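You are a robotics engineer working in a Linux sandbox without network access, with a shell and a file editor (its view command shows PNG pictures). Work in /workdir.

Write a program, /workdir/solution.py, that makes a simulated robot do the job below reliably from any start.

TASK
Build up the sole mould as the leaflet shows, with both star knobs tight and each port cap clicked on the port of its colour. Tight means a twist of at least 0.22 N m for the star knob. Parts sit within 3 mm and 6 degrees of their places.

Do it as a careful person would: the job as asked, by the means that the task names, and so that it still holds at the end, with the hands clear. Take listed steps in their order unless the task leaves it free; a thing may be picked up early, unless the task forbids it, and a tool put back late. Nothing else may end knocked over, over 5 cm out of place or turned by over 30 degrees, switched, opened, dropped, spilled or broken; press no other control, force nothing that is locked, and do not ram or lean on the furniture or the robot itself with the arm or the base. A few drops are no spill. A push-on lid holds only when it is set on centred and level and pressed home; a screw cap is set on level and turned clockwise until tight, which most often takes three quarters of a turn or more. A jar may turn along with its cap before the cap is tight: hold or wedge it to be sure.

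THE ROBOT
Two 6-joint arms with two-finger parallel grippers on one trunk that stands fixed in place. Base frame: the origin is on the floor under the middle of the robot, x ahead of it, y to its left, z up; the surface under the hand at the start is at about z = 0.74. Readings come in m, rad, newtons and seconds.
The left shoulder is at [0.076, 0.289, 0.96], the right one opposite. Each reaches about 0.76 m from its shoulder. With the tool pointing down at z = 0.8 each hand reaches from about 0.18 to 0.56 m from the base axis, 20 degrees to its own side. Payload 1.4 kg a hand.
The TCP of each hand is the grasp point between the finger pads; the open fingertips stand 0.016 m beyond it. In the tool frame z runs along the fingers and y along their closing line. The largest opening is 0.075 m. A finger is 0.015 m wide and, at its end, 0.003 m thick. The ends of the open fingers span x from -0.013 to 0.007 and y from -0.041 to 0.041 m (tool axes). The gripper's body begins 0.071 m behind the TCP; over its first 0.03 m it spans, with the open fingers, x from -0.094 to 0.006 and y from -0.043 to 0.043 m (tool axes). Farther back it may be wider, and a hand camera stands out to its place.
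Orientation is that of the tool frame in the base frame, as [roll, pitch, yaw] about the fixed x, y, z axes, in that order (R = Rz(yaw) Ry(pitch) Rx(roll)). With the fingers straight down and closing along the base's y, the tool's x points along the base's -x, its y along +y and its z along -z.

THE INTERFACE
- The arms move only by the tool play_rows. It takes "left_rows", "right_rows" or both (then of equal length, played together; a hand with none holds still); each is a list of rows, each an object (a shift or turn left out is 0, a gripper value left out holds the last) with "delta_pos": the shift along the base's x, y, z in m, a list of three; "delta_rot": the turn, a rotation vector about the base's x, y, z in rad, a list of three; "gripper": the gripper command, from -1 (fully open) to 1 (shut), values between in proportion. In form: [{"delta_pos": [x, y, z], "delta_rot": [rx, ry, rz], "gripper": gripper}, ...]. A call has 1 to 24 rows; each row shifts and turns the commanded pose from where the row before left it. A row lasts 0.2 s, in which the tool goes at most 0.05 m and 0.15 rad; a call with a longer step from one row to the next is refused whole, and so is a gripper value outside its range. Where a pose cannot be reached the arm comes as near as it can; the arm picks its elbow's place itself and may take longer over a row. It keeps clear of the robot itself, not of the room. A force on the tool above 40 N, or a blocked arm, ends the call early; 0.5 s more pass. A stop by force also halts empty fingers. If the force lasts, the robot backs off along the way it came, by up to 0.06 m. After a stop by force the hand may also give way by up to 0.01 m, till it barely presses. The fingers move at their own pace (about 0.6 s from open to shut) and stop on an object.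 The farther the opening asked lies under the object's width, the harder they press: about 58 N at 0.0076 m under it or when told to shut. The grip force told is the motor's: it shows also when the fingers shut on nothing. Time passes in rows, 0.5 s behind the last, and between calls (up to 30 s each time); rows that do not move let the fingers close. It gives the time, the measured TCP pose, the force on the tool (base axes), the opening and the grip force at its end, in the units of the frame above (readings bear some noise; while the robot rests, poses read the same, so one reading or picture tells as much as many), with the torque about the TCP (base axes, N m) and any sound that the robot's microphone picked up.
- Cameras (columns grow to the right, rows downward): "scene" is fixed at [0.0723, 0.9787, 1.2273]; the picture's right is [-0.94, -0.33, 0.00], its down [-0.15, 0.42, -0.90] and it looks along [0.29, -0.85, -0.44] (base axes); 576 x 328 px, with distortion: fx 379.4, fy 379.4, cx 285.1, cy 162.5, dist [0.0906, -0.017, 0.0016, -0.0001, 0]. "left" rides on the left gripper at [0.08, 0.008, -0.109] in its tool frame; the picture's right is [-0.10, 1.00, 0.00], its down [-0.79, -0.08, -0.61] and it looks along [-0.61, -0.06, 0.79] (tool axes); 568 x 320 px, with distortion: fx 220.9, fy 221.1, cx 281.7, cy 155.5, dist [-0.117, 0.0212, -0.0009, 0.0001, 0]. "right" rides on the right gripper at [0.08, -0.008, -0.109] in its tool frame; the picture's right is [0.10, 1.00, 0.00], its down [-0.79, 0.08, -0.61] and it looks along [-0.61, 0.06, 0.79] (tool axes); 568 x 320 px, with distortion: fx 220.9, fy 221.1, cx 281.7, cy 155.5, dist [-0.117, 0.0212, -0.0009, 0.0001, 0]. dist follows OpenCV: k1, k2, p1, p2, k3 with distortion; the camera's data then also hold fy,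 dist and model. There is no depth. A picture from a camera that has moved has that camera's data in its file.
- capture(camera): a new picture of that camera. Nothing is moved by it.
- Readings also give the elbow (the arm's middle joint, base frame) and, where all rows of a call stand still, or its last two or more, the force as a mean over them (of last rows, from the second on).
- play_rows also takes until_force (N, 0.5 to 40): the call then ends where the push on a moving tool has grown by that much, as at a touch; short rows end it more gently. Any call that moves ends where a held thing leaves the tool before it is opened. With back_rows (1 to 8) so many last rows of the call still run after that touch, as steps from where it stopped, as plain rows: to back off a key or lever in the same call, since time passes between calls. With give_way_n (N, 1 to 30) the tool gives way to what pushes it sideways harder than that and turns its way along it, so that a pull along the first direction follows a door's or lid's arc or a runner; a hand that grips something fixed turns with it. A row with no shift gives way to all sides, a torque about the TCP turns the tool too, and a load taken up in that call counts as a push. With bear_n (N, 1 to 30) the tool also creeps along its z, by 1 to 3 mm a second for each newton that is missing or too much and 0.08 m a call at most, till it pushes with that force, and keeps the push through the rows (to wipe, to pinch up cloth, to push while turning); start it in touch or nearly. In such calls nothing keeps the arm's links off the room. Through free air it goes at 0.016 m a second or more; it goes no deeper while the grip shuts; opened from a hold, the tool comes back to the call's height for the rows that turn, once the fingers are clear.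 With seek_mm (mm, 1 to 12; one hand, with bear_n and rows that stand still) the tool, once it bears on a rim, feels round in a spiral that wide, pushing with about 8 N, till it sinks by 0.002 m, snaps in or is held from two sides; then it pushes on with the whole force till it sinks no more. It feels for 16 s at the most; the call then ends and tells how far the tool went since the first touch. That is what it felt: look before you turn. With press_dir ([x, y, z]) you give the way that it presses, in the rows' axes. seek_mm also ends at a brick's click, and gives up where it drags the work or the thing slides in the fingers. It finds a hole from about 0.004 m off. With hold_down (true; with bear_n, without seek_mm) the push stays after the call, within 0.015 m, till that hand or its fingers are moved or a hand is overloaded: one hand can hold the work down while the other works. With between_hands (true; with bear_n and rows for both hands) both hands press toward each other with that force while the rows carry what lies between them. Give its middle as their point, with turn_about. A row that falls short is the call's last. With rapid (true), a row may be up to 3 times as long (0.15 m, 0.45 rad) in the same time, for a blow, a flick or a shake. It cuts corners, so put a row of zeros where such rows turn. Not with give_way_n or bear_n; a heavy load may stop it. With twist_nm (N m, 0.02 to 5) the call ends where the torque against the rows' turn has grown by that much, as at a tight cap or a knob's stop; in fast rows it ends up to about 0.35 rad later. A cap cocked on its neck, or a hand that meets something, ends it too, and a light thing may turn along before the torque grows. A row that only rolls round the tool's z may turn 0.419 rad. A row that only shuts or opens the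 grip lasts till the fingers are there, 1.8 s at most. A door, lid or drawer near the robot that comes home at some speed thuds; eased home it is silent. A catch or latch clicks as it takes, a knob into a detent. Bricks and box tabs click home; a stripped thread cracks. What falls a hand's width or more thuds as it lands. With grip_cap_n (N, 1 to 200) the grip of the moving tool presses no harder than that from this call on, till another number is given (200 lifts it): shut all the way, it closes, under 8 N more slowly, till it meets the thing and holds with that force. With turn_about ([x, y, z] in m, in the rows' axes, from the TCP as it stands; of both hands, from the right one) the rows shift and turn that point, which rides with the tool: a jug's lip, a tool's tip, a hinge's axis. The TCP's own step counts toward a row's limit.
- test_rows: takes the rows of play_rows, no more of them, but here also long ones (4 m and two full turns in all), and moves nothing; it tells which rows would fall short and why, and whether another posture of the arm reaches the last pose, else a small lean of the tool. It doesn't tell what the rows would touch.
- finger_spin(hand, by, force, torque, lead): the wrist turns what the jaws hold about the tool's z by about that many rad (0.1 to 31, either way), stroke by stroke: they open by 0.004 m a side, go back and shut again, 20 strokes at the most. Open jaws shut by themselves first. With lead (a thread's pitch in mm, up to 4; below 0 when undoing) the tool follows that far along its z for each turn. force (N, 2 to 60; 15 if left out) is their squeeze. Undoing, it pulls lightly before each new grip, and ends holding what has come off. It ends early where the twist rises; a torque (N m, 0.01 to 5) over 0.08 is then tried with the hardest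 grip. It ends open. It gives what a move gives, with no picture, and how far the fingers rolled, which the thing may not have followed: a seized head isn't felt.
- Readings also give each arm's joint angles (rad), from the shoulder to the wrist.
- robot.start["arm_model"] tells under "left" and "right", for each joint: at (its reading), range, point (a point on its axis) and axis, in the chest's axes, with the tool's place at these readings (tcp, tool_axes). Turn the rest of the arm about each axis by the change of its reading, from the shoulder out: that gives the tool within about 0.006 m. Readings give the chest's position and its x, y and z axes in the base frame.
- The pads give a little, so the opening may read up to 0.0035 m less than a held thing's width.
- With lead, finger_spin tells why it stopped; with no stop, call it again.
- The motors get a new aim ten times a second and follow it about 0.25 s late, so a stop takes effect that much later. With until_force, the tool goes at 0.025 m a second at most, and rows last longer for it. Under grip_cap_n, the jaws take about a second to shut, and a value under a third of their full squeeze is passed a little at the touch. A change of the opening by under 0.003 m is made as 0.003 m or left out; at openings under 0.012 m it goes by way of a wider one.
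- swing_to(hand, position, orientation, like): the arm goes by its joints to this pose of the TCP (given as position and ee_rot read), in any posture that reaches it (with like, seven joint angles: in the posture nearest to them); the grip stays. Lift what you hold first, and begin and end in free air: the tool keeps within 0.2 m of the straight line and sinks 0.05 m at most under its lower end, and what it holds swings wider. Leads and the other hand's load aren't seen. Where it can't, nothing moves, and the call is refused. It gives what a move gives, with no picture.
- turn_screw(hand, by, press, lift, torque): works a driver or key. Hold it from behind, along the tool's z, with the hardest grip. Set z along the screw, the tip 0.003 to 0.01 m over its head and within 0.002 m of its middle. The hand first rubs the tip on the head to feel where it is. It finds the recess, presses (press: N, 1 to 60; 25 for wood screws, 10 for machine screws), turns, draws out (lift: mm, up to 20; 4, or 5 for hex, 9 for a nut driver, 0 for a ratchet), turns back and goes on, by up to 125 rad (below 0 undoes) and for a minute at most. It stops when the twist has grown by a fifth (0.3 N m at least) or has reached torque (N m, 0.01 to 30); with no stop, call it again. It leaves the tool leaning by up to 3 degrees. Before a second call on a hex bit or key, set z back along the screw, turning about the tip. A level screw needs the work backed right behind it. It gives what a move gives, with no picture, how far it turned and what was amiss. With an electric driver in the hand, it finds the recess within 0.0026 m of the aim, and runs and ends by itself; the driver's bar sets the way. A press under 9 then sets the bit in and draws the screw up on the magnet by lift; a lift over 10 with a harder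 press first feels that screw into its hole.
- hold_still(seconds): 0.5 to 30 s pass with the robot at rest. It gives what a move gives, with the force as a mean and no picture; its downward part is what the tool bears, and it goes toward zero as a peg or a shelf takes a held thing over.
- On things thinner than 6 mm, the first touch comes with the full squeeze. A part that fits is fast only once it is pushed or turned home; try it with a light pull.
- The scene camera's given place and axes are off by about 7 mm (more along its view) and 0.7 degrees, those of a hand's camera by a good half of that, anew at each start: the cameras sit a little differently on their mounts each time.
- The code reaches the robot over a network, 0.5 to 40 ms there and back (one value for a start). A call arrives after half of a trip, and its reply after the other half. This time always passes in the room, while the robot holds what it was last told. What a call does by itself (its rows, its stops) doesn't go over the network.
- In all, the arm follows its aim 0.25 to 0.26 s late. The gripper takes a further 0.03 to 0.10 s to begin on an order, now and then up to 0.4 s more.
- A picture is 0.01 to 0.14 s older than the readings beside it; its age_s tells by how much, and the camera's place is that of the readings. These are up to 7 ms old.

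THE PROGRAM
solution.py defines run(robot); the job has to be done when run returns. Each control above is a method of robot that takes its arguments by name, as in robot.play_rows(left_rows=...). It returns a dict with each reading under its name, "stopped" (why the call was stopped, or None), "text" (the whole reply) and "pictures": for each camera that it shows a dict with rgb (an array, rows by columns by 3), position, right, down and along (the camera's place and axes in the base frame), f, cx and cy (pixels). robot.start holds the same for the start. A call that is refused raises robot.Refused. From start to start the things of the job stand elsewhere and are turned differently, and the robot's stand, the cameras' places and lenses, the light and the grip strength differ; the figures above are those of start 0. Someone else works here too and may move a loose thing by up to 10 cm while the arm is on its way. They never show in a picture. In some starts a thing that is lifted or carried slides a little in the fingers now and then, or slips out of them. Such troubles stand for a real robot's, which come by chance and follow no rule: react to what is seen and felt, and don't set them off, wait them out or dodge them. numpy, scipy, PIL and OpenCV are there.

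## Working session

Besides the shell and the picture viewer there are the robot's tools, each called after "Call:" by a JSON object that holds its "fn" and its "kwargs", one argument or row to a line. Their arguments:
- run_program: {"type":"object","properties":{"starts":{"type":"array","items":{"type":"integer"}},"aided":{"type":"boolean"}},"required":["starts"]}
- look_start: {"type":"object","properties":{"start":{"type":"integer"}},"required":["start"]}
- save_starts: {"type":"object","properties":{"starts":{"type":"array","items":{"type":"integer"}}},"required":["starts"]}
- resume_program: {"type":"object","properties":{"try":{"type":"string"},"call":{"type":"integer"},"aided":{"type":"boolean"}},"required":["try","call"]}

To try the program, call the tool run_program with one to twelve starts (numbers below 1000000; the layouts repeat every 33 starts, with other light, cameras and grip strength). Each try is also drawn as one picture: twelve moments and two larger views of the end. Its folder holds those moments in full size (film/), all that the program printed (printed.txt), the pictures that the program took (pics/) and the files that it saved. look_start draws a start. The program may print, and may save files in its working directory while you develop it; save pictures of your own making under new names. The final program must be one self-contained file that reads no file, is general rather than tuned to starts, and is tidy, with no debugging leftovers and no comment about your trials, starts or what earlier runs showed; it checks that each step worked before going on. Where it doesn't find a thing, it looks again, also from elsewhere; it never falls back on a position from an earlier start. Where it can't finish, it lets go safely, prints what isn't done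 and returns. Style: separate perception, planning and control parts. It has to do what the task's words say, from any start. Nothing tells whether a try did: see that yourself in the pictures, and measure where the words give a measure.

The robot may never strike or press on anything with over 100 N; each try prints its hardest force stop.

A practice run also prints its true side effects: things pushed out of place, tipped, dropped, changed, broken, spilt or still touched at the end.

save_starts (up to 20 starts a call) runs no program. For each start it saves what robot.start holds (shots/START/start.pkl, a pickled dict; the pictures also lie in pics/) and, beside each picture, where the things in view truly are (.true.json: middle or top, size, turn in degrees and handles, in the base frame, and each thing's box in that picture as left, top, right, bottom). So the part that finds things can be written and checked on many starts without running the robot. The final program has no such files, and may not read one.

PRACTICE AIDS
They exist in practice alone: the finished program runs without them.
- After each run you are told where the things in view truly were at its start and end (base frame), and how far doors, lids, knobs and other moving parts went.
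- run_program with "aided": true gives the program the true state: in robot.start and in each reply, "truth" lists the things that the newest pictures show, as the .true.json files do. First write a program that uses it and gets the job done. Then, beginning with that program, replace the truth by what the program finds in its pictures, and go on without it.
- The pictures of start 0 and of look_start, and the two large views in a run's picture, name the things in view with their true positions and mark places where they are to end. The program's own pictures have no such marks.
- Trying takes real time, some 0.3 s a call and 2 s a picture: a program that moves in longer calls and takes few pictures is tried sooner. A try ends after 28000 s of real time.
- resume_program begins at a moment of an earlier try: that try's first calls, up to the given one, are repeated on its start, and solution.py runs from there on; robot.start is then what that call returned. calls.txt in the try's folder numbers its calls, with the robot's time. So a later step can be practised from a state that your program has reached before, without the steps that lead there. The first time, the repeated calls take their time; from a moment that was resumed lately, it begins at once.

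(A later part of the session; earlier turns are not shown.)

```bash
cd /workdir && ls && wc -l src/*.py && cat src/h_job.py
```

```text
__pycache__
a1.py
a2.py
a3.py
a4.py
b0.pkl
b1_1.pkl
b1_2.2.pkl
b_.py
base_rect.png
build.sh
cal_008_start15.pkl
cal_008_start18.pkl
cal_008_start5.pkl
colours.pkl
dev.py
devrun.py
e1.py
e2.py
e3.py
e4.py
e5.py
e6.py
e7.py
e8.py
ed1.py
ed2.py
ed3.py
ed4.py
ed5.py
ed6.py
ed7.py
ef.py
ex1.py
ex2.py
ex3.py
final.py
geo.py
hs.py
hs1.pkl
hs2.pkl
kin.py
kv.py
lg.sh
m1.py
m10.py
m11.py
m12.py
m13.py
m14.py
m15.py
m16.py
m2.py
m3.py
m4.py
m5.py
m6.py
m7.py
m8.py
m9.py
mont.py
nm.sh
pics
plt.py
pv.py
qv.py
release.py
rt.py
runs
seq31.pkl
shots
sl.py
sol.py
solution.py
src
src_old1
src_old2
src_old3
src_old4
src_old5
src_old6
src_old7
start0
stub.py
sub.py
t1.py
t2.py
t3.py
t4.py
t5.py
trk.py
u1.py
u2.py
u3.py
u4.py
up.py
v
w1.py
w2.py
w3.py
w4.py
w5.py
w6.py
w7.py
w8.py
w9.py
x1.py
y1.py
y10.py
y11.py
y12.py
y13.py
y14.py
y15.py
y2.py
y3.py
y4.py
y5.py
y6.py
y7.py
y8.py
y9.py
z1.py
z2.py
z3.py
z4.py
z5.py
z6.py
z7.py
z8.py
   160 src/a_geometry.py
   190 src/b_robot.py
   222 src/c_mould.py
   351 src/d_vision.py
   608 src/e_scene.py
   300 src/f_planning.py
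   234 src/g_control.py
   573 src/h_job.py
  2638 total


# ======================================================================================
# The job
# ======================================================================================

# Tool poses (x, y, z, yaw, tilt) from which each hand surveys the table; the last one is its place of rest.
SURVEY = {
    'right': [(.30, -.22, .90, 0, -15), (.38, -.22, .90, 0, -10), (.46, -.22, .90, 0, 0), (.54, -.20, .90, 0, 18),
              (.48, -.05, .90, 0, 18), (.39, -.05, .90, 0, 0), (.31, -.04, .90, 0, -15), (.32, .07, .94, 30, 12),
              (.40, .04, .92, 100, 10), (.33, .0, .95, 110, 0), (.42, -.12, .92, 90, -10), (.40, -.16, .90, -80, -10),
              (.30, -.44, .95, -30, 0)],
    'left': [(.30, .14, .93, 0, -15), (.40, .14, .93, 0, -3), (.50, .14, .92, 0, 15), (.42, .08, .92, 60, -5),
             (.51, .30, .92, 0, 10), (.40, .30, .96, 0, -4), (.30, .32, .93, 0, -15), (.38, .30, .92, 80, -10),
             (.30, .50, .93, 0, -10), (.39, .50, .93, 0, 0), (.48, .50, .92, 0, 15), (.42, .42, .92, -70, -5),
             (.34, .30, .93, -60, -10), (.28, .52, .95, 35, 0)],
}
# Where a part is aimed, relative to its seat, in one try after another.
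AIMS = np.vstack([np.zeros((2, 2)), circle(0, 0, 1.8, 6)[[0, 3, 1, 4, 2, 5]], circle(0, 0, 3.4, 2)]) * MM
GRAVITY = 9.81
KNOB_PITCH = 1.25 * MM
FREE_TURNS = 5.795   # a knob that has just taken its thread is that far from its collar
TURN_LAG = 1 * DEG   # the wrist stays this far behind its aim
KNOB_TORQUE = .5     # N m; the leaflet asks for 0.22 at least
CAP_PUSHES = range(6, 39, 4)
# After the steps of one kind, a light part that lies loose in its seat is looked at again.
REVIEWS = {'pin': 'vent', 'knob': 'sprue', 'blue cap': 'sprue'}


def survey_pose(x, y, z, yaw, tilt):
    return tool_pose((x, y, z), yaw * DEG, tilt * DEG)


def show(d):
    return (d * [1e3, 1e3, 1e3, 57.3, 57.3, 57.3]).round(1)


class Lost(Trouble):
    """A thing is nowhere to be seen."""


FAULTS = (Trouble, ArithmeticError, LookupError, ValueError, cv2.error)     # an unusable picture can cause any of them


class Job:
    def __init__(self, robot):
        start = robot.start
        calibration = Calibration({hand: Linkage(hand, start['chest position']) for hand in HANDS},
                                  {hand: inv(read_pose(start, hand)) @ picture_pose(start['pictures'][hand]) for hand in HANDS})
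        self.scene = Scene(calibration, [step.kind for step in STEPS])
        self.arms = {hand: Arm(robot, hand, calibration) for hand in HANDS}
        self.working, self.to_do, self.done = None, list(STEPS), defaultdict(list)

    def note(self, *words):
        print(*words)

    def keep(self, *things):
        pass

    # ---- getting about and looking -----------------------------------------------------------

    def survey(self):
        """Pictures the whole table, calibrates the arms from those pictures and finds the parts."""
        views = []
        self.arms['right'].follow([self.arms['right'].linkage.angles(survey_pose(*SURVEY['right'][-1]))])
        for rise in (0, .03):
            for hand, arm in self.arms.items():
                for place in SURVEY[hand]:
                    arm.follow([arm.linkage.raised(arm.linkage.angles(survey_pose(*place)), rise)])
                    views.append(arm.look())
            if self.scene.calibrate(views):
                break
        else:
            raise Lost('the mould base is not to be seen')
        self.scene.search(views)
        self.keep('survey', None, views, None)
        for part in self.scene.parts:
            if part.missing:
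                self.note('missing', part.name)
                self.follow_hints(part)

    def travel(self, hand, T, opening=None):
        """Takes an arm to a pose over everything, after the other arm has gone to rest."""
        if self.working not in (None, hand):
            self.rest()
        self.working, arm, part = hand, self.arms[hand], self.held_by(hand)
        points = [gripper_skin(round(width, 3)) for width in (arm.width, opening) if width is not None]
        if part:
            radius, corners = part.kind.radius, part.kind.corners
            inner = grid_points(-radius, radius, -radius, radius, .012, corners[:, 2].min())
            points.append(apply(part.grasp.held, np.vstack([corners, inner[part.kind.shape.solids.distance(inner) < 8 * MM]])))
        for clearance in (CLEARANCE, 4 * CLEARANCE):
            up, onward = Planner(self.scene).way(hand, arm.posture, arm.posture_for(T), np.vstack(points), clearance)
            try:
                if opening is not None and opening > arm.width + 3 * MM and up:
                    arm.follow(up)
                    up = []
                return arm.follow(up + onward, .6 if part or clearance > CLEARANCE else 1., opening)
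            except Blocked:
                self.note('blocked')
                if clearance > CLEARANCE:
                    raise

    def held_by(self, hand):
        return next((part for part in self.scene.parts if part.hand == hand), None)

    def rest(self):
        if self.working:
            self.travel(self.working, survey_pose(*SURVEY[self.working][-1]))
        self.working = None

    def look(self, hand):
        view, part = self.arms[hand].look(), self.held_by(hand)
        self.scene.locate([view])
        view.base = self.scene.follow(view, part.kind.shape.solids.placed(view.tool @ part.grasp.held, 2 * MM) if part else Solids([]))
        return view

    def close_views(self, point, count, distance, before=(), axis=np.zeros(3)):
        """Adds to some pictures of a place more from near by and from other sides, by choice along an axis."""
        options, views = Planner(self.scene).viewpoints(point, distance), list(before)

        def cost(option):
            strain, hand, T, way = option
            alike = sum(3 * max(0, 1 - norm(way - unit(view.camera[:3, 3] - point))) for view in views)
            return (strain + alike + (np.arccos(way[2]) / DEG - 38) ** 2 / 300 + .5 * (hand != self.working) - 4 * abs(way @ axis)
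                    + .1 * norm(self.scene.calibration.angles(hand, T) - self.arms[hand].posture))

        for _ in range(count if options else 0):
            _, hand, T, _ = min(options, key=cost)
            self.travel(hand, T, OPEN)
            views.append(self.look(hand))
        self.scene.locate(views)
        return views

    def overview(self):
        views = []
        for hand in sorted(HANDS, key=lambda hand: hand != self.working):
            for place in SURVEY[hand]:
                self.travel(hand, survey_pose(*place), OPEN)
                views.append(self.look(hand))
        self.scene.locate(views)
        return views

    # ---- finding a part ------------------------------------------------------------------------

    def inspect(self, part, spot, yaw=None):
        """Looks closely for a part at a spot, and takes its pose from there. Tells whether it is there."""
        kind, scene, last, views, axis = part.kind, self.scene, [part.pose] * part.loose, [], np.zeros(3)
        for count in (2, 1, 1):
            views = self.close_views(spot, count, max(.175, 2 * kind.radius), views, axis)
            finds = [scene.examine(views, part, spot, yaw if kind.symmetry == 1 else None, Relief(scene.fixtures()))]
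            finds += [scene.confirm(views, part, T, doubt_about(T, kind.middle, (2, 2, .5), (1, 1, 2)))
                      for T in last + [T for T in scene.rack_places(part.name) if norm((T[:3, 3] - spot)[:2]) < 15 * MM]]
            finds = [find for find in finds if find and not scene.taken(kind, find.pose, part)]
            find = max(finds, key=lambda find: find.score, default=None)
            self.note('  inspect', part.name, [f'{f.share:.2f}' for f in finds], find and
                      f'paint {find.paint:.2f} ends {find.ends:.1f} lean {lean_of(find.pose) / DEG:.0f} {(apply(find.pose, kind.middle) - spot) * 1e3}')
            self.keep('inspect', part.name, views, find.pose if find else shift(*spot))
            if not find or not kind.accepts(find, -.15) or kind.accepts(find, .05) and (not kind.ends or find.ends > .7):
                break
            axis = find.pose[:3, 2] * bool(kind.ends)
        part.pose = None
        if find and kind.accepts(find):
            part.lay(find.pose)
        for other in list(scene.gone(views)):
            if other is not part:
                self.note('  gone', other.name)
                other.pose = None
        return part.loose

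    def follow_hints(self, part):
        hints = self.scene.hints.get(part.name, [])
        while hints:
            if self.inspect(part, *hints.pop(0)):
                return True
        return False

    def locate(self, part, step):
        """Finds where a part is now: where it was last, on its seat, near its last place, or anywhere on the table."""
        scene = self.scene

        def check():
            return part.loose and self.inspect(part, part.spot, yaw_of(part.pose)) or self.follow_hints(part)

        by_seat = part.spot is not None and norm((part.spot - apply(scene.base @ step.seat, part.kind.middle))[:2]) < 15 * MM
        if by_seat and step.kind != 'knob':
            height = self.view_seat(part, step, step.seat)
            if height is not None:
                if not step.fastened:
                    self.check_seat(part, step, step.seat, height)
                return
        if check():
            return
        for distance in (.22, .28) if part.spot is not None else ():
            (x, y, _), reach = part.spot, .65 * distance
            views = self.close_views(part.spot, 4, distance)
            self.keep('near', part.name, views, shift(*part.spot))
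            scene.search(views, (x - reach, x + reach, y - reach, y + reach), part)
            if check():
                return
        for _ in range(2):
            views = self.overview()
            self.keep('overview', part.name, views, None)
            scene.search(views, wanted=part)
            if check():
                return
            scene.voids.clear()
        raise Lost(f'the {part.name} is not to be seen')

    # ---- taking and setting down -----------------------------------------------------------------

    def grip(self, part, hand, T, grasp):
        arm, kind = self.arms[hand], part.kind
        self.travel(hand, shift(z=HOVER) @ T @ grasp.tool, grasp.opening)
        view = self.look(hand)
        for height_doubt in (.3, 1.5):
            find = self.scene.confirm([view], part, T, doubt_about(T, kind.middle, (1, 1, height_doubt), (.3, .3, 1)))
            self.note('  before', f'{find.share:.2f} paint {find.paint:.2f}', show(difference(find.pose, T)))
            self.keep('before', part.name, [view], find.pose)
            if kind.accepts(find, -.12) or find.share > .75:
                break
        else:
            self.scene.mishaps.append(T @ grasp.tool)
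            raise Trouble(f'the {part.name} is no longer there')
        goal = find.pose @ grasp.tool
        arm.line(shift(z=14 * MM) @ goal)
        arm.line(shift(z=3 * MM) @ goal, 5 * MM)
        arm.settle(goal, .7 * MM)
        self.note('  at grasp', show(difference(goal, arm.tool)))
        held = inv(arm.tool) @ find.pose
        if norm(difference(goal, arm.tool)[:3]) > 4 * MM or not -6 * MM < arm.close() - grasp.width < 5 * MM:
            self.note('  missed', arm.width)
            self.scene.mishaps.append(goal)
            self.scene.voids += [apply(find.pose, kind.middle)] * (arm.width < 3 * MM)
            arm.open(grasp.opening)
            arm.line(shift(z=HOVER) @ goal)
            raise Trouble(f'the fingers missed the {part.name}')
        self.note('  width', arm.width, grasp.width)
        part.hand, part.grasp = hand, grasp._replace(tool=inv(shift(y=-(held @ grasp.contact)[1, 3]) @ held))
        part.down = -arm.tool[2, :3]
        arm.hold(kind.mass)

    def pick_up(self, part):
        arm = self.arms[part.hand]
        arm.bear(shift(z=HOVER) @ arm.tool, -part.kind.mass * GRAVITY, stride=8 * MM)
        self.check_grasp(part, (1, .5, .5), (1.5, 2, 3))

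    def check_grasp(self, part, mm=(.5, .3, .5), degrees=(.5, 1, 1)):
        """Looks how a part sits between the fingers. Gives the base's pose as the same picture shows it.

        What looks like a slide has to show against a second background too.
        """
        arm, views, doubt = self.arms[part.hand], [self.look(part.hand)], spread(np.array(mm), np.array(degrees))
        steady, slid = self.scene.in_hand(views, part, doubt)
        if slid and not part.kind.mass:
            T = arm.tool
            arm.lift(20 * MM)
            views.append(self.look(part.hand))
            arm.line(T, 7 * MM)
            steady, slid = self.scene.in_hand(views, part, doubt)
        find, view = slid or steady, views[0]
        self.note('  in hand', len(views), 'SLID' if slid else '', f'{find.share:.2f} p{find.paint:.2f} e{find.ends:.1f}', show(difference(find.pose @ part.grasp.contact, part.grasp.held @ part.grasp.contact)),
                  'base', None if view.base is None else show(difference(view.base, self.scene.base))[:3])
        self.keep('hand', part.name, views, view.tool @ find.pose)
        part.grasp, part.down = part.grasp._replace(tool=inv(find.pose)), -view.tool[2, :3]
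        return self.scene.base if view.base is None else view.base

    def correct_grasp(self, part, rise):
        """Takes note that a held part is higher than it looks: it is nearer to the camera, along the same ray."""
        tool, T = self.arms[part.hand].tool, self.held_pose(part)
        ray = apply(T, part.kind.middle) - (tool @ self.scene.calibration.mount(part.hand))[:3, 3]
        part.grasp = part.grasp._replace(tool=inv(shift(*ray * rise / min(ray[2], -.6 * norm(ray))) @ T) @ tool)
< truncated lines 414-428 >
...f set_down(self, part, T):
        arm, kind = self.arms[part.hand], part.kind
        self.travel(part.hand, shift(z=25 * MM) @ T @ part.grasp.tool)
        self.check_grasp(part)
        arm.line(shift(z=7 * MM) @ T @ part.grasp.tool)
        arm.lower(T @ part.grasp.tool, apply(T, kind.middle), lambda height: 0)
        self.let_go(part)
        pitch = min(kind.rests, key=lambda pitch: abs(pitch - lean_of(T)))
        part.lay(kind.resting(*part.spot[:2], apply(T, kind.corners)[:, 2].min(),
                              np.arctan2(-T[1, 2], -T[0, 2]) if np.sin(pitch) > .1 else yaw_of(T), pitch))

    def set_aside(self, part):
        self.set_down(part, Route(Planner(self.scene, part), part).aside(part.hand, part.grasp))

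    def set_below(self, part):
        T = self.held_pose(part)
        corners = apply(T, part.kind.corners)
        T = shift(z=(self.scene.relief().at(corners) - corners[:, 2]).max()) @ T
        self.arms[part.hand].lower(T @ part.grasp.tool, apply(T, part.kind.middle), lambda height: 0)
        self.let_go(part)

    def free_hand(self, part):
        """Puts a part on a free spot, or else on whatever lies below. If it has slipped out, takes note of where that was."""
        arm = self.arms[part.hand]
        for way in (self.set_aside, self.set_aside, self.set_below):
            if part.hand and arm.holds:
                with contextlib.suppress(Trouble):
                    way(part)
        if part.hand:
            spot = apply(self.held_pose(part), part.kind.middle)
            part.pose, part.hand, part.spot = None, None, np.r_[spot[:2], self.scene.relief().at(spot) + .01]
            arm.open(arm.width + 12 * MM)
            arm.lift(20 * MM)

    # ---- fitting a part ----------------------------------------------------------------------------

    def insert(self, part, step, seat):
        """Brings a held part onto its seat, given in the base's frame. Tells whether it went there."""
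        arm, scene, heavy = self.arms[part.hand], self.scene, part.kind.mass > 0
        self.travel(part.hand, shift(z=step.hover) @ scene.base @ seat @ part.grasp.tool)
        self.check_grasp(part)
        entered = 0
        for aim in AIMS:
            arm.line(shift(z=step.entry + 8 * MM) @ scene.base @ seat @ part.grasp.tool, 5 * MM)
            seen = self.check_grasp(part) @ seat
            T = shift(*apply(turn(2, yaw_of(arm.tool)), (*aim, 0))) @ seen
            above = shift(z=step.entry + 2.5 * MM) @ T @ part.grasp.tool
            if arm.settle(above, .4 * MM, 4) > 4 * MM:
                self.note('  stuck over seat', show(difference(arm.tool, above)))
                break
            self.note('  over seat', show(difference(self.held_pose(part), shift(z=step.entry) @ T)))
            arm.snapped = False
            height = arm.lower(T @ part.grasp.tool, apply(T, part.kind.middle), lambda height: 0 if height < 0 else 2 if heavy else 4,
                               step.engaged - 2 * MM if heavy else step.release or -np.inf)
            if part.name == 'knob':
                fitted = self.start_thread(part, shift(z=height) @ T)
            elif part.name.endswith('cap'):
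                fitted = height < step.engaged and self.click_on(part, T)
            else:
                fitted = height < step.engaged and (not heavy or self.work_down(part, step, seen))
            if fitted and part.name == 'collar':
                arm.rub(T @ part.grasp.tool, apply(T, part.kind.middle))
            self.note('  fitted', fitted, round(height * 1e3, 1))
            if fitted:
                return True
            arm.bear(shift(z=step.entry + 5 * MM) @ T @ part.grasp.tool, stride=5 * MM)
            entered += height < step.engaged
            if entered > 2:
                break
            if height > step.engaged and not heavy and 3 * MM < abs(step.entry - MM - height) < 8 * MM:
                self.note('  corrected')
                self.correct_grasp(part, .7 * (step.entry - MM - height))
        arm.bear(shift(z=step.hover) @ scene.base @ seat @ part.grasp.tool, stride=5 * MM)
        scene.mishaps.append(scene.base @ seat @ part.grasp.tool)
        return False

    def work_down(self, part, step, T):
        """Takes a ring or the plate down its pins; a ring is kept to the outside. Tells whether it lies flat on its seat."""
        arm, outward = self.arms[part.hand], T[:3, 1] * np.sign(step.seat[1, 3])
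        for _ in range(4):
            arm.stir(T @ part.grasp.tool, apply(T, part.kind.middle), 2 * outward)
            self.check_grasp(part)
            held = self.held_pose(part)
            height = (apply(held, part.kind.middle) - apply(T, part.kind.middle))[2]
            self.note('  worked down', round(height * 1e3, 1), show(difference(held, T)))
            if height < 2.5 * MM and lean_of(held) < 1.8 * DEG:
                return True
            arm.bear(shift(z=min(height + 10 * MM, step.engaged - 3 * MM)) @ T @ part.grasp.tool)
        return False

    def click_on(self, part, T):
        """Pushes a cap home until it is heard to snap. Tells whether it is fast."""
        arm, at = self.arms[part.hand], apply(T, part.kind.middle)
        for push in CAP_PUSHES:
            if arm.snapped or arm.bear(shift(z=-MM) @ T @ part.grasp.tool, push, at):
                break
            self.note(f'    push {push}', arm.snapped, arm.reply[part.hand + '_wrist_force'], show(difference(self.held_pose(part), T)))
        return arm.snapped or arm.is_held_down()

    def start_thread(self, part, T):
        """Turns a knob that stands on its stud, and tells by a light pull whether the thread has taken."""
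        arm = self.arms[part.hand]
        arm.sweep([T @ shift(z=-2 * MM) @ turn(2, -angle) @ part.grasp.tool for angle in np.arange(STROKE_STEP, FIRST_TURN, STROKE_STEP)], 3.)
        return arm.is_held_down()

    def press(self, part, seat, height):
        """Pushes a part that stands too high down with the fingertips."""
        top = apply(self.scene.base @ seat, (0, 0, part.kind.corners[:, 2].max()))
        hand, T = Planner(self.scene, part).poke(top, part.kind.bore)
        arm = self.arms[hand]
        self.travel(hand, shift(z=height + 25 * MM) @ T, part.kind.bore)
        self.look(hand)
        arm.line(shift(z=height + 6 * MM) @ T, 5 * MM)
        arm.settle(shift(z=height + 4 * MM) @ T)
        arm.lower(T, top, lambda height: 10 * (height > 0))
        arm.bear(shift(z=25 * MM) @ T, stride=8 * MM)

    def view_seat(self, part, step, seat):
        """Looks from several sides for a part on or over its seat. Gives its height there, or None."""
        kind, scene = part.kind, self.scene
        part.lay(shift(z=step.entry) @ scene.base @ seat)
        views = [self.look(self.working)]
        for count, least in zip((1, 2), (.4, .25) if kind.paint == 'steel' else (.6, .45)):
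            views = self.close_views(apply(scene.base @ seat, kind.middle), count, max(.175, 2 * kind.radius), views)
            find, height = scene.on_seat(views, part, seat, step.entry)
            self.note('  on seat', len(views), f'{find.share:.2f} paint {find.paint:.2f} ends {find.ends:.1f} height {height * 1e3:.1f}')
            self.keep('seated', part.name, views, find.pose)
            if find.share > least and height < step.play:
                break
        if find.share < (least if height < step.play else .45) or find.ends < -.7:
            return None
        part.lay(find.pose)
        return height

    def check_seat(self, part, step, seat, height):
        """Takes a part that was seen at some height over its seat for seated, if need be after pressing it home."""
        for _ in range(0 if part.kind.mass else 2):
            if height is not None and height > step.play:
                self.press(part, seat, height)
                height = self.view_seat(part, step, seat)
        if height is not None and height < step.play:
            part.seat = seat

    def choose(self, step):
        """Of several like parts, the one that lies as far to the left as this seat does among theirs."""
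        parts = [p for p in self.scene.parts if p.name == step.kind and p.seat is None]
        seats = sorted([s for s in STEPS if s.kind == step.kind][-len(parts):], key=lambda s: (self.scene.base @ s.seat)[1, 3])
        parts.sort(key=lambda p: 0 if p.spot is None else p.spot[1])
        return next(part for part, other in zip(parts, seats) if other is step)

    def carry(self, part, step):
        """Takes a part one stage on its way: onto its seat, or to a spot where it can be taken better."""
        for tight in (False, True):
            route = Route(Planner(self.scene, part, tight), part, step)
            cost, hand, T, grasp = route.pick()
            if np.isfinite(cost):
                break
        else:
            raise Trouble(f'no way to take the {part.name} to its seat')
        self.note(part.name, hand, f'tight {tight} cost {cost:.1f} tilt {np.arccos(-(T @ grasp.tool)[2, 2]) / DEG:.0f} touch {grasp.touch * 1e3}')
        self.grip(part, hand, T, grasp)
        offset = difference(T, self.scene.base @ step.seat)[:3]
        if step.fastened and norm(offset[:2]) < 5 * MM and offset[2] < step.entry + 4 * MM and self.arms[hand].is_held_down():
            return self.leave_fastened(part, step, np.clip(offset[2], 0, step.entry))
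        self.pick_up(part)
        at_seat, T = route.put(hand, part.grasp)
        if not at_seat:
            return self.set_down(part, T)
        seat = step.seat @ inv(route.seat) @ T
        if not self.insert(part, step, seat):
            raise Trouble(f'the {part.name} does not go in')
        if part.name == 'knob':
            return self.leave_fastened(part, step, step.entry)
        self.let_go(part, ease=part.name != 'collar')
        return self.check_seat(part, step, seat, self.view_seat(part, step, seat))

    def leave_fastened(self, part, step, height):
        """Lets go of a part that has held against a pull. A knob may be that high up its stud."""
        self.let_go(part)
        part.seat = shift(z=height * (part.name == 'knob')) @ step.seat

    def install(self, part, step):
        """Seats a part, in as many stages and tries as it takes."""
        self.scene.mishaps, self.scene.voids = [], []
        for _ in range(12):
            try:
                if part.hand:
                    self.free_hand(part)
                self.locate(part, step)
                if part.seat is None:
                    self.carry(part, step)
            except Lost:
                raise
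            except FAULTS as fault:
                print(f'Trying anew: {fault}.')
            if part.seat is not None:
                return
        raise Trouble(f'the {part.name} does not go onto its seat')

    def review(self, part, step):
        """Looks again at a part that was seated, and seats it anew if it has been disturbed."""
        part.lay(self.scene.pose_of(part))
        part.seat = None
        self.install(part, step)

    # ---- clamping ----------------------------------------------------------------------------------

    def turn_knob(self, part, turns):
        """Gives a knob some clockwise turns, stroke by stroke. Tells whether it got tight before that."""
        hand, first, span = Planner(self.scene, part).stroke(part.kind, self.scene.base @ part.seat)
        arm, opening, left, tight = self.arms[hand], part.kind.grips[0][1] + GAP, 2 * np.pi * turns, False
        self.travel(hand, shift(z=HOVER) @ self.scene.base @ part.seat @ first, opening)
        seen = self.look(hand).base
        base = self.scene.base if seen is None else seen
        while left > 0 and not tight:
            angle = min(span, left + TURN_LAG)
            stroke = [base @ part.seat @ turn(2, -a) @ first for a in np.linspace(0, angle, 1 + int(np.ceil(angle / STROKE_STEP - 1e-6)))]
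            arm.line(shift(z=3 * MM) @ stroke[0])
            arm.settle(stroke[0], .7 * MM)
            if abs(arm.close() - part.kind.grips[0][1]) > 6 * MM:
                arm.open(opening)
                break
            turned, tight = arm.twist(stroke[1:], KNOB_TORQUE)
            self.note('  stroke', round(turned / DEG), tight, arm.width, arm.reply[hand + '_moment'][2])
            left = left - max(turned, STROKE_STEP) if angle == span else 0
            part.seat = shift(z=-turned / (2 * np.pi) * KNOB_PITCH) @ part.seat
            arm.bear(arm.tool)
            arm.open(opening)
            if left > 0 and not tight:
                arm.follow([arm.posture_for(shift(z=3 * MM) @ T) for T in stroke[::-1]])
        arm.line(shift(z=HOVER) @ arm.tool, 10 * MM)
        return tight

    def screw_down(self, part, step, turns=None):
        """Gives a knob some turns, or else makes it tight on its collar. After a failure it is looked at and tried anew."""
        for _ in range(4):
            with contextlib.suppress(Trouble):
                tight = self.turn_knob(part, turns or 8)
                height = part.seat[2, 3] - step.seat[2, 3]
                self.note('knob', tight, round(height * 1e3, 1))
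                if (height < step.entry - (turns - 1) * KNOB_PITCH) if turns else tight and height < step.play:
                    return
            self.review(part, step)
        raise Trouble('a knob does not get tight')

    def clamp(self, heel, toe):
        """Tightens the knobs, each given with its step, in turn.

        A single knob levers the plate's far end up, and the loose sprue bush with it. So the heel's knob is run down
        until it just touches, before the toe's takes any load.
        """
        self.screw_down(*heel, turns=FREE_TURNS)
        for knob in (toe, heel, toe, heel):
            self.screw_down(*knob)

    # ---- the whole job -------------------------------------------------------------------------------

    def build(self):
        self.survey()
        while self.to_do:
            name, done = self.to_do[0].kind, self.done
            for step in [step for step in self.to_do if step.kind == name]:
                done[name].append((self.choose(step), step))
                self.install(*done[name][-1])
            if name == 'knob':
                self.clamp(*done[name])
            for part, step in done[REVIEWS.get(name)]:
                self.review(part, step)
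            del self.to_do[:len(done[name])]

    def stand_clear(self):
        for part in self.scene.parts:
            if part.hand:
                self.free_hand(part)
        if self.working:
            self.arms[self.working].open(self.arms[self.working].width + 10 * MM)
        self.rest()


def run(robot):
    job = Job(robot)
    for stage in (job.build, job.stand_clear):
        try:
            stage()
        except (*FAULTS, robot.Refused) as fault:
            print(f'Stopped: {fault}.')
    print('Not done: ' + ', '.join(step.kind for step in job.to_do) if job.to_do else 'The mould is built up.')
```

```bash
cd /workdir && sed -n 228,256p src/h_job.py; cat src/f_planning.py
```

```text
        arm.settle(goal, .7 * MM)
        self.note('  at grasp', show(difference(goal, arm.tool)))
        held = inv(arm.tool) @ find.pose
        if norm(difference(goal, arm.tool)[:3]) > 4 * MM or not -6 * MM < arm.close() - grasp.width < 5 * MM:
            self.note('  missed', arm.width)
            self.scene.mishaps.append(goal)
            self.scene.voids += [apply(find.pose, kind.middle)] * (arm.width < 3 * MM)
            arm.open(grasp.opening)
            arm.line(shift(z=HOVER) @ goal)
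            raise Trouble(f'the fingers missed the {part.name}')
        self.note('  width', arm.width, grasp.width)
        part.hand, part.grasp = hand, grasp._replace(tool=inv(shift(y=-(held @ grasp.contact)[1, 3]) @ held))
        part.down = -arm.tool[2, :3]
        arm.hold(kind.mass)

    def pick_up(self, part):
        arm = self.arms[part.hand]
        arm.bear(shift(z=HOVER) @ arm.tool, -part.kind.mass * GRAVITY, stride=8 * MM)
        self.check_grasp(part, (1, .5, .5), (1.5, 2, 3))

    def check_grasp(self, part, mm=(.5, .3, .5), degrees=(.5, 1, 1)):
        """Looks how a part sits between the fingers. Gives the base's pose as the same picture shows it.

        What looks like a slide has to show against a second background too.
        """
        arm, views, doubt = self.arms[part.hand], [self.look(part.hand)], spread(np.array(mm), np.array(degrees))
        steady, slid = self.scene.in_hand(views, part, doubt)
        if slid and not part.kind.mass:
            T = arm.tool


# ======================================================================================
# Planning
# ======================================================================================

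HOVER = 40 * MM
CLEARANCE = 14 * MM
GAP = 18 * MM                   # by so much the fingers open wider than a part
CLUTTER = TABLE + 38 * MM       # a part that has not been found may reach this high
STROKE_STEP = .135
STROKE_ROWS = 24
FIRST_TURN = 70 * DEG           # a knob is turned at least this far before it is first let go
SLACKS = np.array([0, 2, 4, 8]) * MM
MARGINS = ((0, np.inf), (2, 5), (5, .6))        # how near the gripper comes to other things (mm), and the price of that
TIGHT_MARGINS = ((-2, np.inf), (0, 3), (2, 1))
TOUCHES = np.array([(0, 0, 3), (0, 0, 8), (0, 0, 11), (0, 0, 13), (3, 0, 13), (-2, 0, 13)]) * MM


class Grasp(namedtuple('Grasp', 'tool touch width opening')):
    """The tool's pose in a part's frame, where in the tool frame the fingers touch, and their gap on and off the part."""

    @property
    def contact(self):
        return self.tool @ shift(*self.touch)

    @property
    def held(self):
        return inv(self.tool)

    @property
    def cost(self):
        return (self.touch[2] / (16 * MM)) ** 2 + abs(self.touch[0]) / (6 * MM)


def closing_skin(width, opening):
    """The opened gripper, and the room that its fingertips sweep as they close on a part of that width."""
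    tips = [skin[skin[:, 2] > 0] for skin in (gripper_skin(width), gripper_skin((width + opening) / 2))]
    return np.vstack([gripper_skin(opening), *tips])


@functools.cache
def grasps_for(kind, gap):
    """The ways to hold a part: each grip, from each direction round the closing line, more or less deep."""
    tumbles, grasps = len(kind.rests) > 1, []
    for grip, width in kind.grips:
        endwise = abs(grip[2, 1]) > .5
        angles = np.arange(-165, 181, 15) if endwise else np.arange(-172.5, 181, 7.5) if tumbles else np.arange(-45, 46, 7.5)
        if endwise and not kind.symmetry:
            angles = (-90, -30, 0, 30, 90)
        opening = min(OPEN, width + gap)
        skins = np.vstack([gripper_skin(opening), gripper_skin(width + 8 * MM)])
        for side, angle, touch in itertools.product((0, np.pi) if kind.symmetry or endwise else (0,), angles, TOUCHES):
            tool = grip @ turn(2, side) @ tool_pose((0, 0, 0), 0, angle * DEG) @ shift(*-touch)
            if kind.shape.solids.distance(apply(tool, skins)).min() > 1.5 * MM:
                grasps.append(Grasp(tool, touch, width, opening))
    return grasps


def spins_of(kind):
    """Turns about its z axis that leave a part as it was."""
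    count = kind.symmetry or 24
    return np.array([turn(2, 2 * np.pi * k / count) for k in range(count)])


def levelled(kind, T):
    """The same pose of a round part, with its y axis level."""
    return T if kind.symmetry or lean_of(T) < 3 * DEG else T @ turn(2, np.arctan2(T[2, 1], T[2, 0]))


class Planner:
    """Rates tool poses and finds ways for the arms, against the scene as it stands. In a tight place it keeps less distance."""

    def __init__(self, scene, but=None, tight=False):
        self.scene, self.calibration = scene, scene.calibration
        self.relief, self.gap = scene.relief(but), 6 * MM if tight else GAP
        self.margins = [(self.relief.widened(margin * MM), price) for margin, price in (TIGHT_MARGINS if tight else MARGINS)]
        self.wide, self.safe = self.relief.widened(12 * MM), self.relief.widened(12 * MM)
        self.safe.height = np.maximum(self.safe.height, CLUTTER)

    def costs(self, hand, tools, skin, hover):
        """What it costs to come down to each of a stack of tool poses; infinite where that cannot be."""
        linkage, flat_tools = self.calibration.linkages[hand], tools.reshape(-1, 4, 4)
        tilt = np.arccos(np.clip(-flat_tools[:, 2, 2], -1, 1))
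        roll = abs(flat_tools[:, 2, 1])
        cost = np.where((tilt < 61 * DEG) & (roll < .4), (tilt / (35 * DEG)) ** 2 + 2 * roll, np.inf)
        ok = np.isfinite(cost)
        cost[ok] += np.maximum(*(linkage.strain(self.calibration.angles(hand, shift(z=lift) @ flat_tools[ok])) for lift in (0, hover)))
        tips = skin[:, 2] > -12 * MM
        for relief, price in self.margins:
            ok = np.isfinite(cost)
            room = np.minimum((relief.clearance(flat_tools[ok], skin[tips]) - 1.2 * MM) / (1.5 * MM),
                              (relief.clearance(flat_tools[ok], skin[~tips]) - 3 * MM) / (5 * MM))
            cost[ok] += np.where(room > 0, np.maximum(1 - room, 0) ** 2 / len(self.margins), price)
        for T in self.scene.mishaps:
            near = norm((flat_tools[:, :3, 3] - T[:3, 3]) * (1, 1, .25)) < .02
            cost += 2.5 * near * (np.tensordot(flat_tools[:, :3, :3], T[:3, :3]) > 1 + 2 * np.cos(20 * DEG))
        return cost.reshape(tools.shape[:-2])

    def room(self, hand, postures, points):
        tools = np.array([self.calibration.true_frames(hand, q, 0)[-1] for q in postures])
        return self.safe.clearance(tools, points).min()

    def way(self, hand, start, goal, points, clearance):
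        """Postures that lead up from one posture, then over everything to another; points ride on the tool."""
        raised = self.calibration.linkages[hand].raised
        lifts = [next((h for h in np.arange(0, .16, .01) if self.room(hand, [raised(q, h)], points) > clearance), .1)
                 for q in (start, goal)]
        most, best = 0, None
        for more, detour in itertools.product(np.arange(0, .15, .02), (False, True)):
            up, down = ([raised(q, h) for h in np.linspace(0, lift + more, 1 + int(np.ceil((lift + more) / .03)))]
                        for q, lift in zip((start, goal), lifts))
            middle = [np.r_[q[0], .25, 1.5, 1.2, q[4:]] for q in (up[-1], down[-1])] * detour
            across = [up[-1], *middle, down[-1]]
            room = self.room(hand, np.vstack([np.linspace(a, b, 3 + int(norm(b - a) / .06)) for a, b in zip(across, across[1:])]), points)
            if room > most:
                most, best = room, (up[1:], middle + down[::-1])
            if room > clearance:
                break
        if best is None:
            self.scene.mishaps.append(self.calibration.true_frames(hand, goal, 0)[-1])
            raise Trouble(f'no clear way for the {hand} arm')
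        return best

    def poke(self, point, opening):
        """The hand and the tool pose with which to set the fingertips on a point."""
        tips = [(tilt, (FINGER[0, 2 if tilt > 0 else 1] if tilt else FINGER[0, 1:3].mean(), 0, FINGER[0, 0])) for tilt in range(-10, 41, 10)]
        tools = np.array([tool_pose(point, yaw * DEG, tilt * DEG) @ shift(*-np.array(tip) * MM) for yaw in range(0, 360, 15) for tilt, tip in tips])
        costs = {hand: self.costs(hand, shift(z=6 * MM) @ tools, gripper_skin(opening), hover=25 * MM) for hand in HANDS}
        hand = min(HANDS, key=lambda hand: costs[hand].min())
        if not np.isfinite(costs[hand].min()):
            raise Trouble('no room for the fingertips')
        return hand, tools[costs[hand].argmin()]

    def stroke(self, kind, seat):
        """The longest clockwise turn that a knob can be given: the hand, its first pose in the seat's frame, and the angle."""
        (grip, width), best, most = kind.grips[0], None, -np.inf
        for hand, tilt in itertools.product(HANDS, np.arange(-10, 41, 10) * DEG):
            tools = np.array([tool_pose((0, 0, grip[2, 3]), yaw, tilt) @ shift(z=-5 * MM) for yaw in np.arange(0, -4 * np.pi, -STROKE_STEP)])
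            easy = self.costs(hand, seat @ tools, closing_skin(width, width + GAP), hover=15 * MM) < .35 + (tilt / (35 * DEG)) ** 2
            for first, end in np.flatnonzero(np.diff(np.r_[0, easy, 0])).reshape(-1, 2):
                worth, rows = (end - first) * STROKE_STEP - 3 * abs(tilt), min(end - first - 1, STROKE_ROWS)
                if worth > most and rows > 2:
                    best, most = (hand, tools[(first + end - 1 - rows) // 2], rows * STROKE_STEP), worth
        if best is None:
            raise Trouble('no room to turn the knob')
        return best

    def viewpoints(self, point, distance):
        """Tool poses from which a hand's camera sees a point at about that distance, with their costs."""
        found = []
        for hand, farther in itertools.product(HANDS, (0, .015, .03, .05)):
            camera = self.calibration.mount(hand)
            aims = [shift(*-apply(camera, unit(np.array([x, -.22, 1])) * (distance + farther))) for x in (-.4, 0, .4)]
            tools = np.array([tool_pose(point, yaw * DEG, tilt * DEG) @ aim for aim in aims
                              for yaw in range(0, 360, 15) for tilt in range(-30, 31, 10)])
            tools = tools[np.isfinite(self.calibration.linkages[hand].strain(self.calibration.angles(hand, tools)))]
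            tools = tools[self.safe.clearance(tools, gripper_skin(OPEN)) > CLEARANCE + MM]
            cost = self.costs(hand, tools, gripper_skin(OPEN), hover=0) + farther / .025
            found += [(c, hand, T, unit((T @ camera)[:3, 3] - point)) for c, T in zip(cost, tools) if np.isfinite(c)]
        return found


class Route:
    """How a part gets to its seat: at once, or by way of free spots where it is set down and taken anew."""

    def __init__(self, planner, part, step=None):
        self.planner, self.part, self.kind, self.step = planner, part, part.kind, step
        self.seat = step and planner.scene.base @ shift(z=step.release) @ step.seat
        self.regrasp = 6. if part.name == 'pin' else 3.
        self.grasps = grasps_for(self.kind, planner.gap)
        self.stations, self.onward = [], None

    def rate(self, hand, poses, grasps, slacks=(0,), hover=HOVER):
        """Costs by pose of the part and by grasp; poses is a stack for all grasps, or one for each.

        At a price, the tool may stay higher by one of the slacks.
        """
        tools = poses.reshape(len(poses), -1, 4, 4) @ np.array([g.tool for g in grasps])
        cost, widths = np.empty(tools.shape[:2]), np.array([g.width for g in grasps])
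        for width, opening in {(g.width, g.opening) for g in grasps}:
            alike, skin = widths == width, closing_skin(width, opening)
            cost[:, alike] = np.min([self.planner.costs(hand, shift(z=slack) @ tools[:, alike], skin, hover) + slack / (2 * MM)
                                     for slack in slacks], 0)
        return cost

    def free_spots(self, T):
        """Level places, not too close together, that have room for the part in the attitude of pose T."""
        planner, radius = self.planner, self.kind.radius
        outline = hull(apply(T, self.kind.corners)[:, :2])
        foot = grid_points(-radius, radius, -radius, radius, min(radius / 3, .012))
        foot = foot[(foot[:, :2] @ outline[:, :2].T + outline[:, 2]).max(1) < 4 * MM]
        points, under = self.places, self.places[:, None] + foot
        free = (planner.wide.at(under).max(1) < points[:, 2] + MM) & (self.sunk.at(under).min(1) > points[:, 2] - MM)
        points, spots = points[free], []
        points = points[planner.scene.on_table(points[:, None] + foot, .02).all(1)]
        while len(points) and len(spots) < 8:
            spots.append(points[0])
            points = points[norm(points - points[0]) > .06]
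        return spots

    def list_places(self):
        """Points on the table and the boards; the uncrowded ones between the arms come first."""
        relief = self.planner.relief
        points = grid_points(.24, .56, -.3, .6, .01)
        points[:, 2] = relief.at(points)
        points = points[points[:, 2] < TABLE + (BOARD_HEIGHT + 1) * MM]
        crowding = (relief.at(points[:, None] + grid_points(-.05, .05, -.05, .05, .01)) - points[:, 2:]).clip(0, .03).mean(1)
        self.places = points[np.argsort(norm(points[:, :2] - (.35, 0)) + 30 * crowding)]
        self.sunk = relief.widened(-6 * MM)

    def leaning(self, poses, grasps):
        """By pose and grasp, how a part is let go to come to rest in that pose; it may lean to spare the hand a steep tilt."""
        contacts = np.array([g.contact for g in grasps])
        placed = poses[:, None] @ contacts
        tilt = np.arctan2(-placed[..., 2, 0], -placed[..., 2, 2])
        lean = np.sign(tilt) * np.clip(abs(tilt) - 30 * DEG, 0, self.kind.leeway)
        turns = np.tile(np.eye(4), (*lean.shape, 1, 1))
        turns[..., :3, :3] = Rotation.from_rotvec(lean.reshape(-1, 1) * (0, 1, 0)).as_matrix().reshape(*lean.shape, 3, 3)
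        leant = placed @ turns @ np.linalg.inv(contacts)
        leant[..., 2, 3] = -(leant[..., 2, :3] @ self.kind.corners.T).min(-1)
        return leant

    def put_costs(self, hand, grasps, slacks=(0,)):
        """For each station and grasp, the cost and the pose of setting the part down there."""
        costs, poses = [], []
        for variants, spots in self.stations:
            options = self.leaning(variants, grasps)
            askew = np.arccos(np.clip((options[..., 2, :3] * variants[:, None, 2, :3]).sum(-1), -1, 1))
            for spot in spots:
                cost = self.rate(hand, shift(*spot) @ options, grasps, slacks) + 3 * askew
                costs.append(cost.min(0))
                poses.append(shift(*spot) @ options[cost.argmin(0), np.arange(len(grasps))])
        return np.array(costs), np.array(poses)

    def add_stations(self, pitch):
        """Adds free spots at which the part can rest at that pitch."""
        for yaw in self.kind.yaws(pitch, 30 * DEG if pitch or self.kind.symmetry == 1 else np.pi):
            T = self.kind.resting(0, 0, 0, yaw, pitch)
            self.stations.append((T @ spins_of(self.kind), self.free_spots(T)[:4 if pitch else 8]))

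    def plan_stations(self, pitch):
        """Adds stations, and finds what it costs to go on from each."""
        self.list_places()
        self.add_stations(pitch)
        poses = [shift(*spot) @ variants for variants, spots in self.stations for spot in spots]
        if not poses:
            raise Trouble('no free spot on the table')
        take = {h: np.array([self.rate(h, T, self.grasps).min(0) for T in poses]) + [g.cost for g in self.grasps] for h in HANDS}
        put = {h: self.put_costs(h, self.grasps)[0] for h in HANDS}
        for _ in range(3):
            self.onward = self.regrasp + np.min([(take[h] + self.holding[h]).min(1) for h in HANDS], 0)
            self.holding = {h: np.minimum(self.holding[h], (put[h] + self.onward[:, None]).min(0)) for h in HANDS}

    def seat_costs(self, hand, grasps, slacks=(0,)):
        """Costs by spin and grasp. A push along the fingers is the surest, and only that way can it be a hard one."""
        slant = np.array([np.arccos(np.clip(-g.tool[2, 2], -1, 1)) for g in grasps])
        turns = (0, -FIRST_TURN / 2, -FIRST_TURN) if self.part.name == 'knob' else (0,)
        hover = max(HOVER, self.step.hover - self.step.release)
        costs = [self.rate(hand, self.seat @ turn(2, angle) @ spins_of(self.kind), grasps, slacks, hover) for angle in turns]
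        return np.mean(costs, 0) + (slant / (18 * DEG if self.part.name.endswith('cap') else 30 * DEG)) ** 2

    def pick(self):
        """The cost of the best route, and the hand, the part's pose and the grasp that it begins with."""
        poses = levelled(self.kind, self.part.pose) @ spins_of(self.kind)
        first = {h: self.rate(h, poses, self.grasps) + [g.cost for g in self.grasps] for h in HANDS}
        self.holding = {h: self.seat_costs(h, self.grasps).min(0) for h in HANDS}
        for stops, pitch in enumerate((0, np.pi / 2) if lean_of(self.part.pose) > 45 * DEG else (0,), 1):
            if min((first[h] + self.holding[h]).min() for h in HANDS) > stops * (self.regrasp + 1.5):
                self.plan_stations(pitch)
        hand = min(HANDS, key=lambda h: (first[h] + self.holding[h]).min())
        total = first[hand] + self.holding[hand]
        spin, index = np.unravel_index(total.argmin(), total.shape)
        return total.min(), hand, poses[spin], self.grasps[index]

    def aside(self, hand, grasp):
        """The easiest pose in which to set a held part down on a free spot."""
        self.list_places()
        for pitch in self.kind.rests[::-1] if self.part.name == 'pin' else self.kind.rests:
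            self.add_stations(pitch)
            cost, poses = self.put_costs(hand, [grasp], SLACKS)
            if cost.min(initial=np.inf) < 6:
                break
        if not np.isfinite(cost.min(initial=np.inf)):
            raise Trouble(f'no place to put the {self.part.name}')
        return poses[cost.argmin(), 0]

    def put(self, hand, grasp):
        """Where a held part goes next: whether that is its seat, and its pose there."""
        seat = self.seat_costs(hand, [grasp], SLACKS[:2] if self.step.fastened else SLACKS)[:, 0]
        if not self.stations and not np.isfinite(seat.min()):
            self.plan_stations(0)
        if self.stations:
            cost, poses = self.put_costs(hand, [grasp], SLACKS)
            total = cost[:, 0] + np.minimum(self.onward, 50)
            if total.min() < seat.min():
                return False, poses[total.argmin(), 0]
        if not np.isfinite(seat.min()):
            raise Trouble(f'no place to put the {self.part.name}')
        return True, self.seat @ spins_of(self.kind)[seat.argmin()]
```

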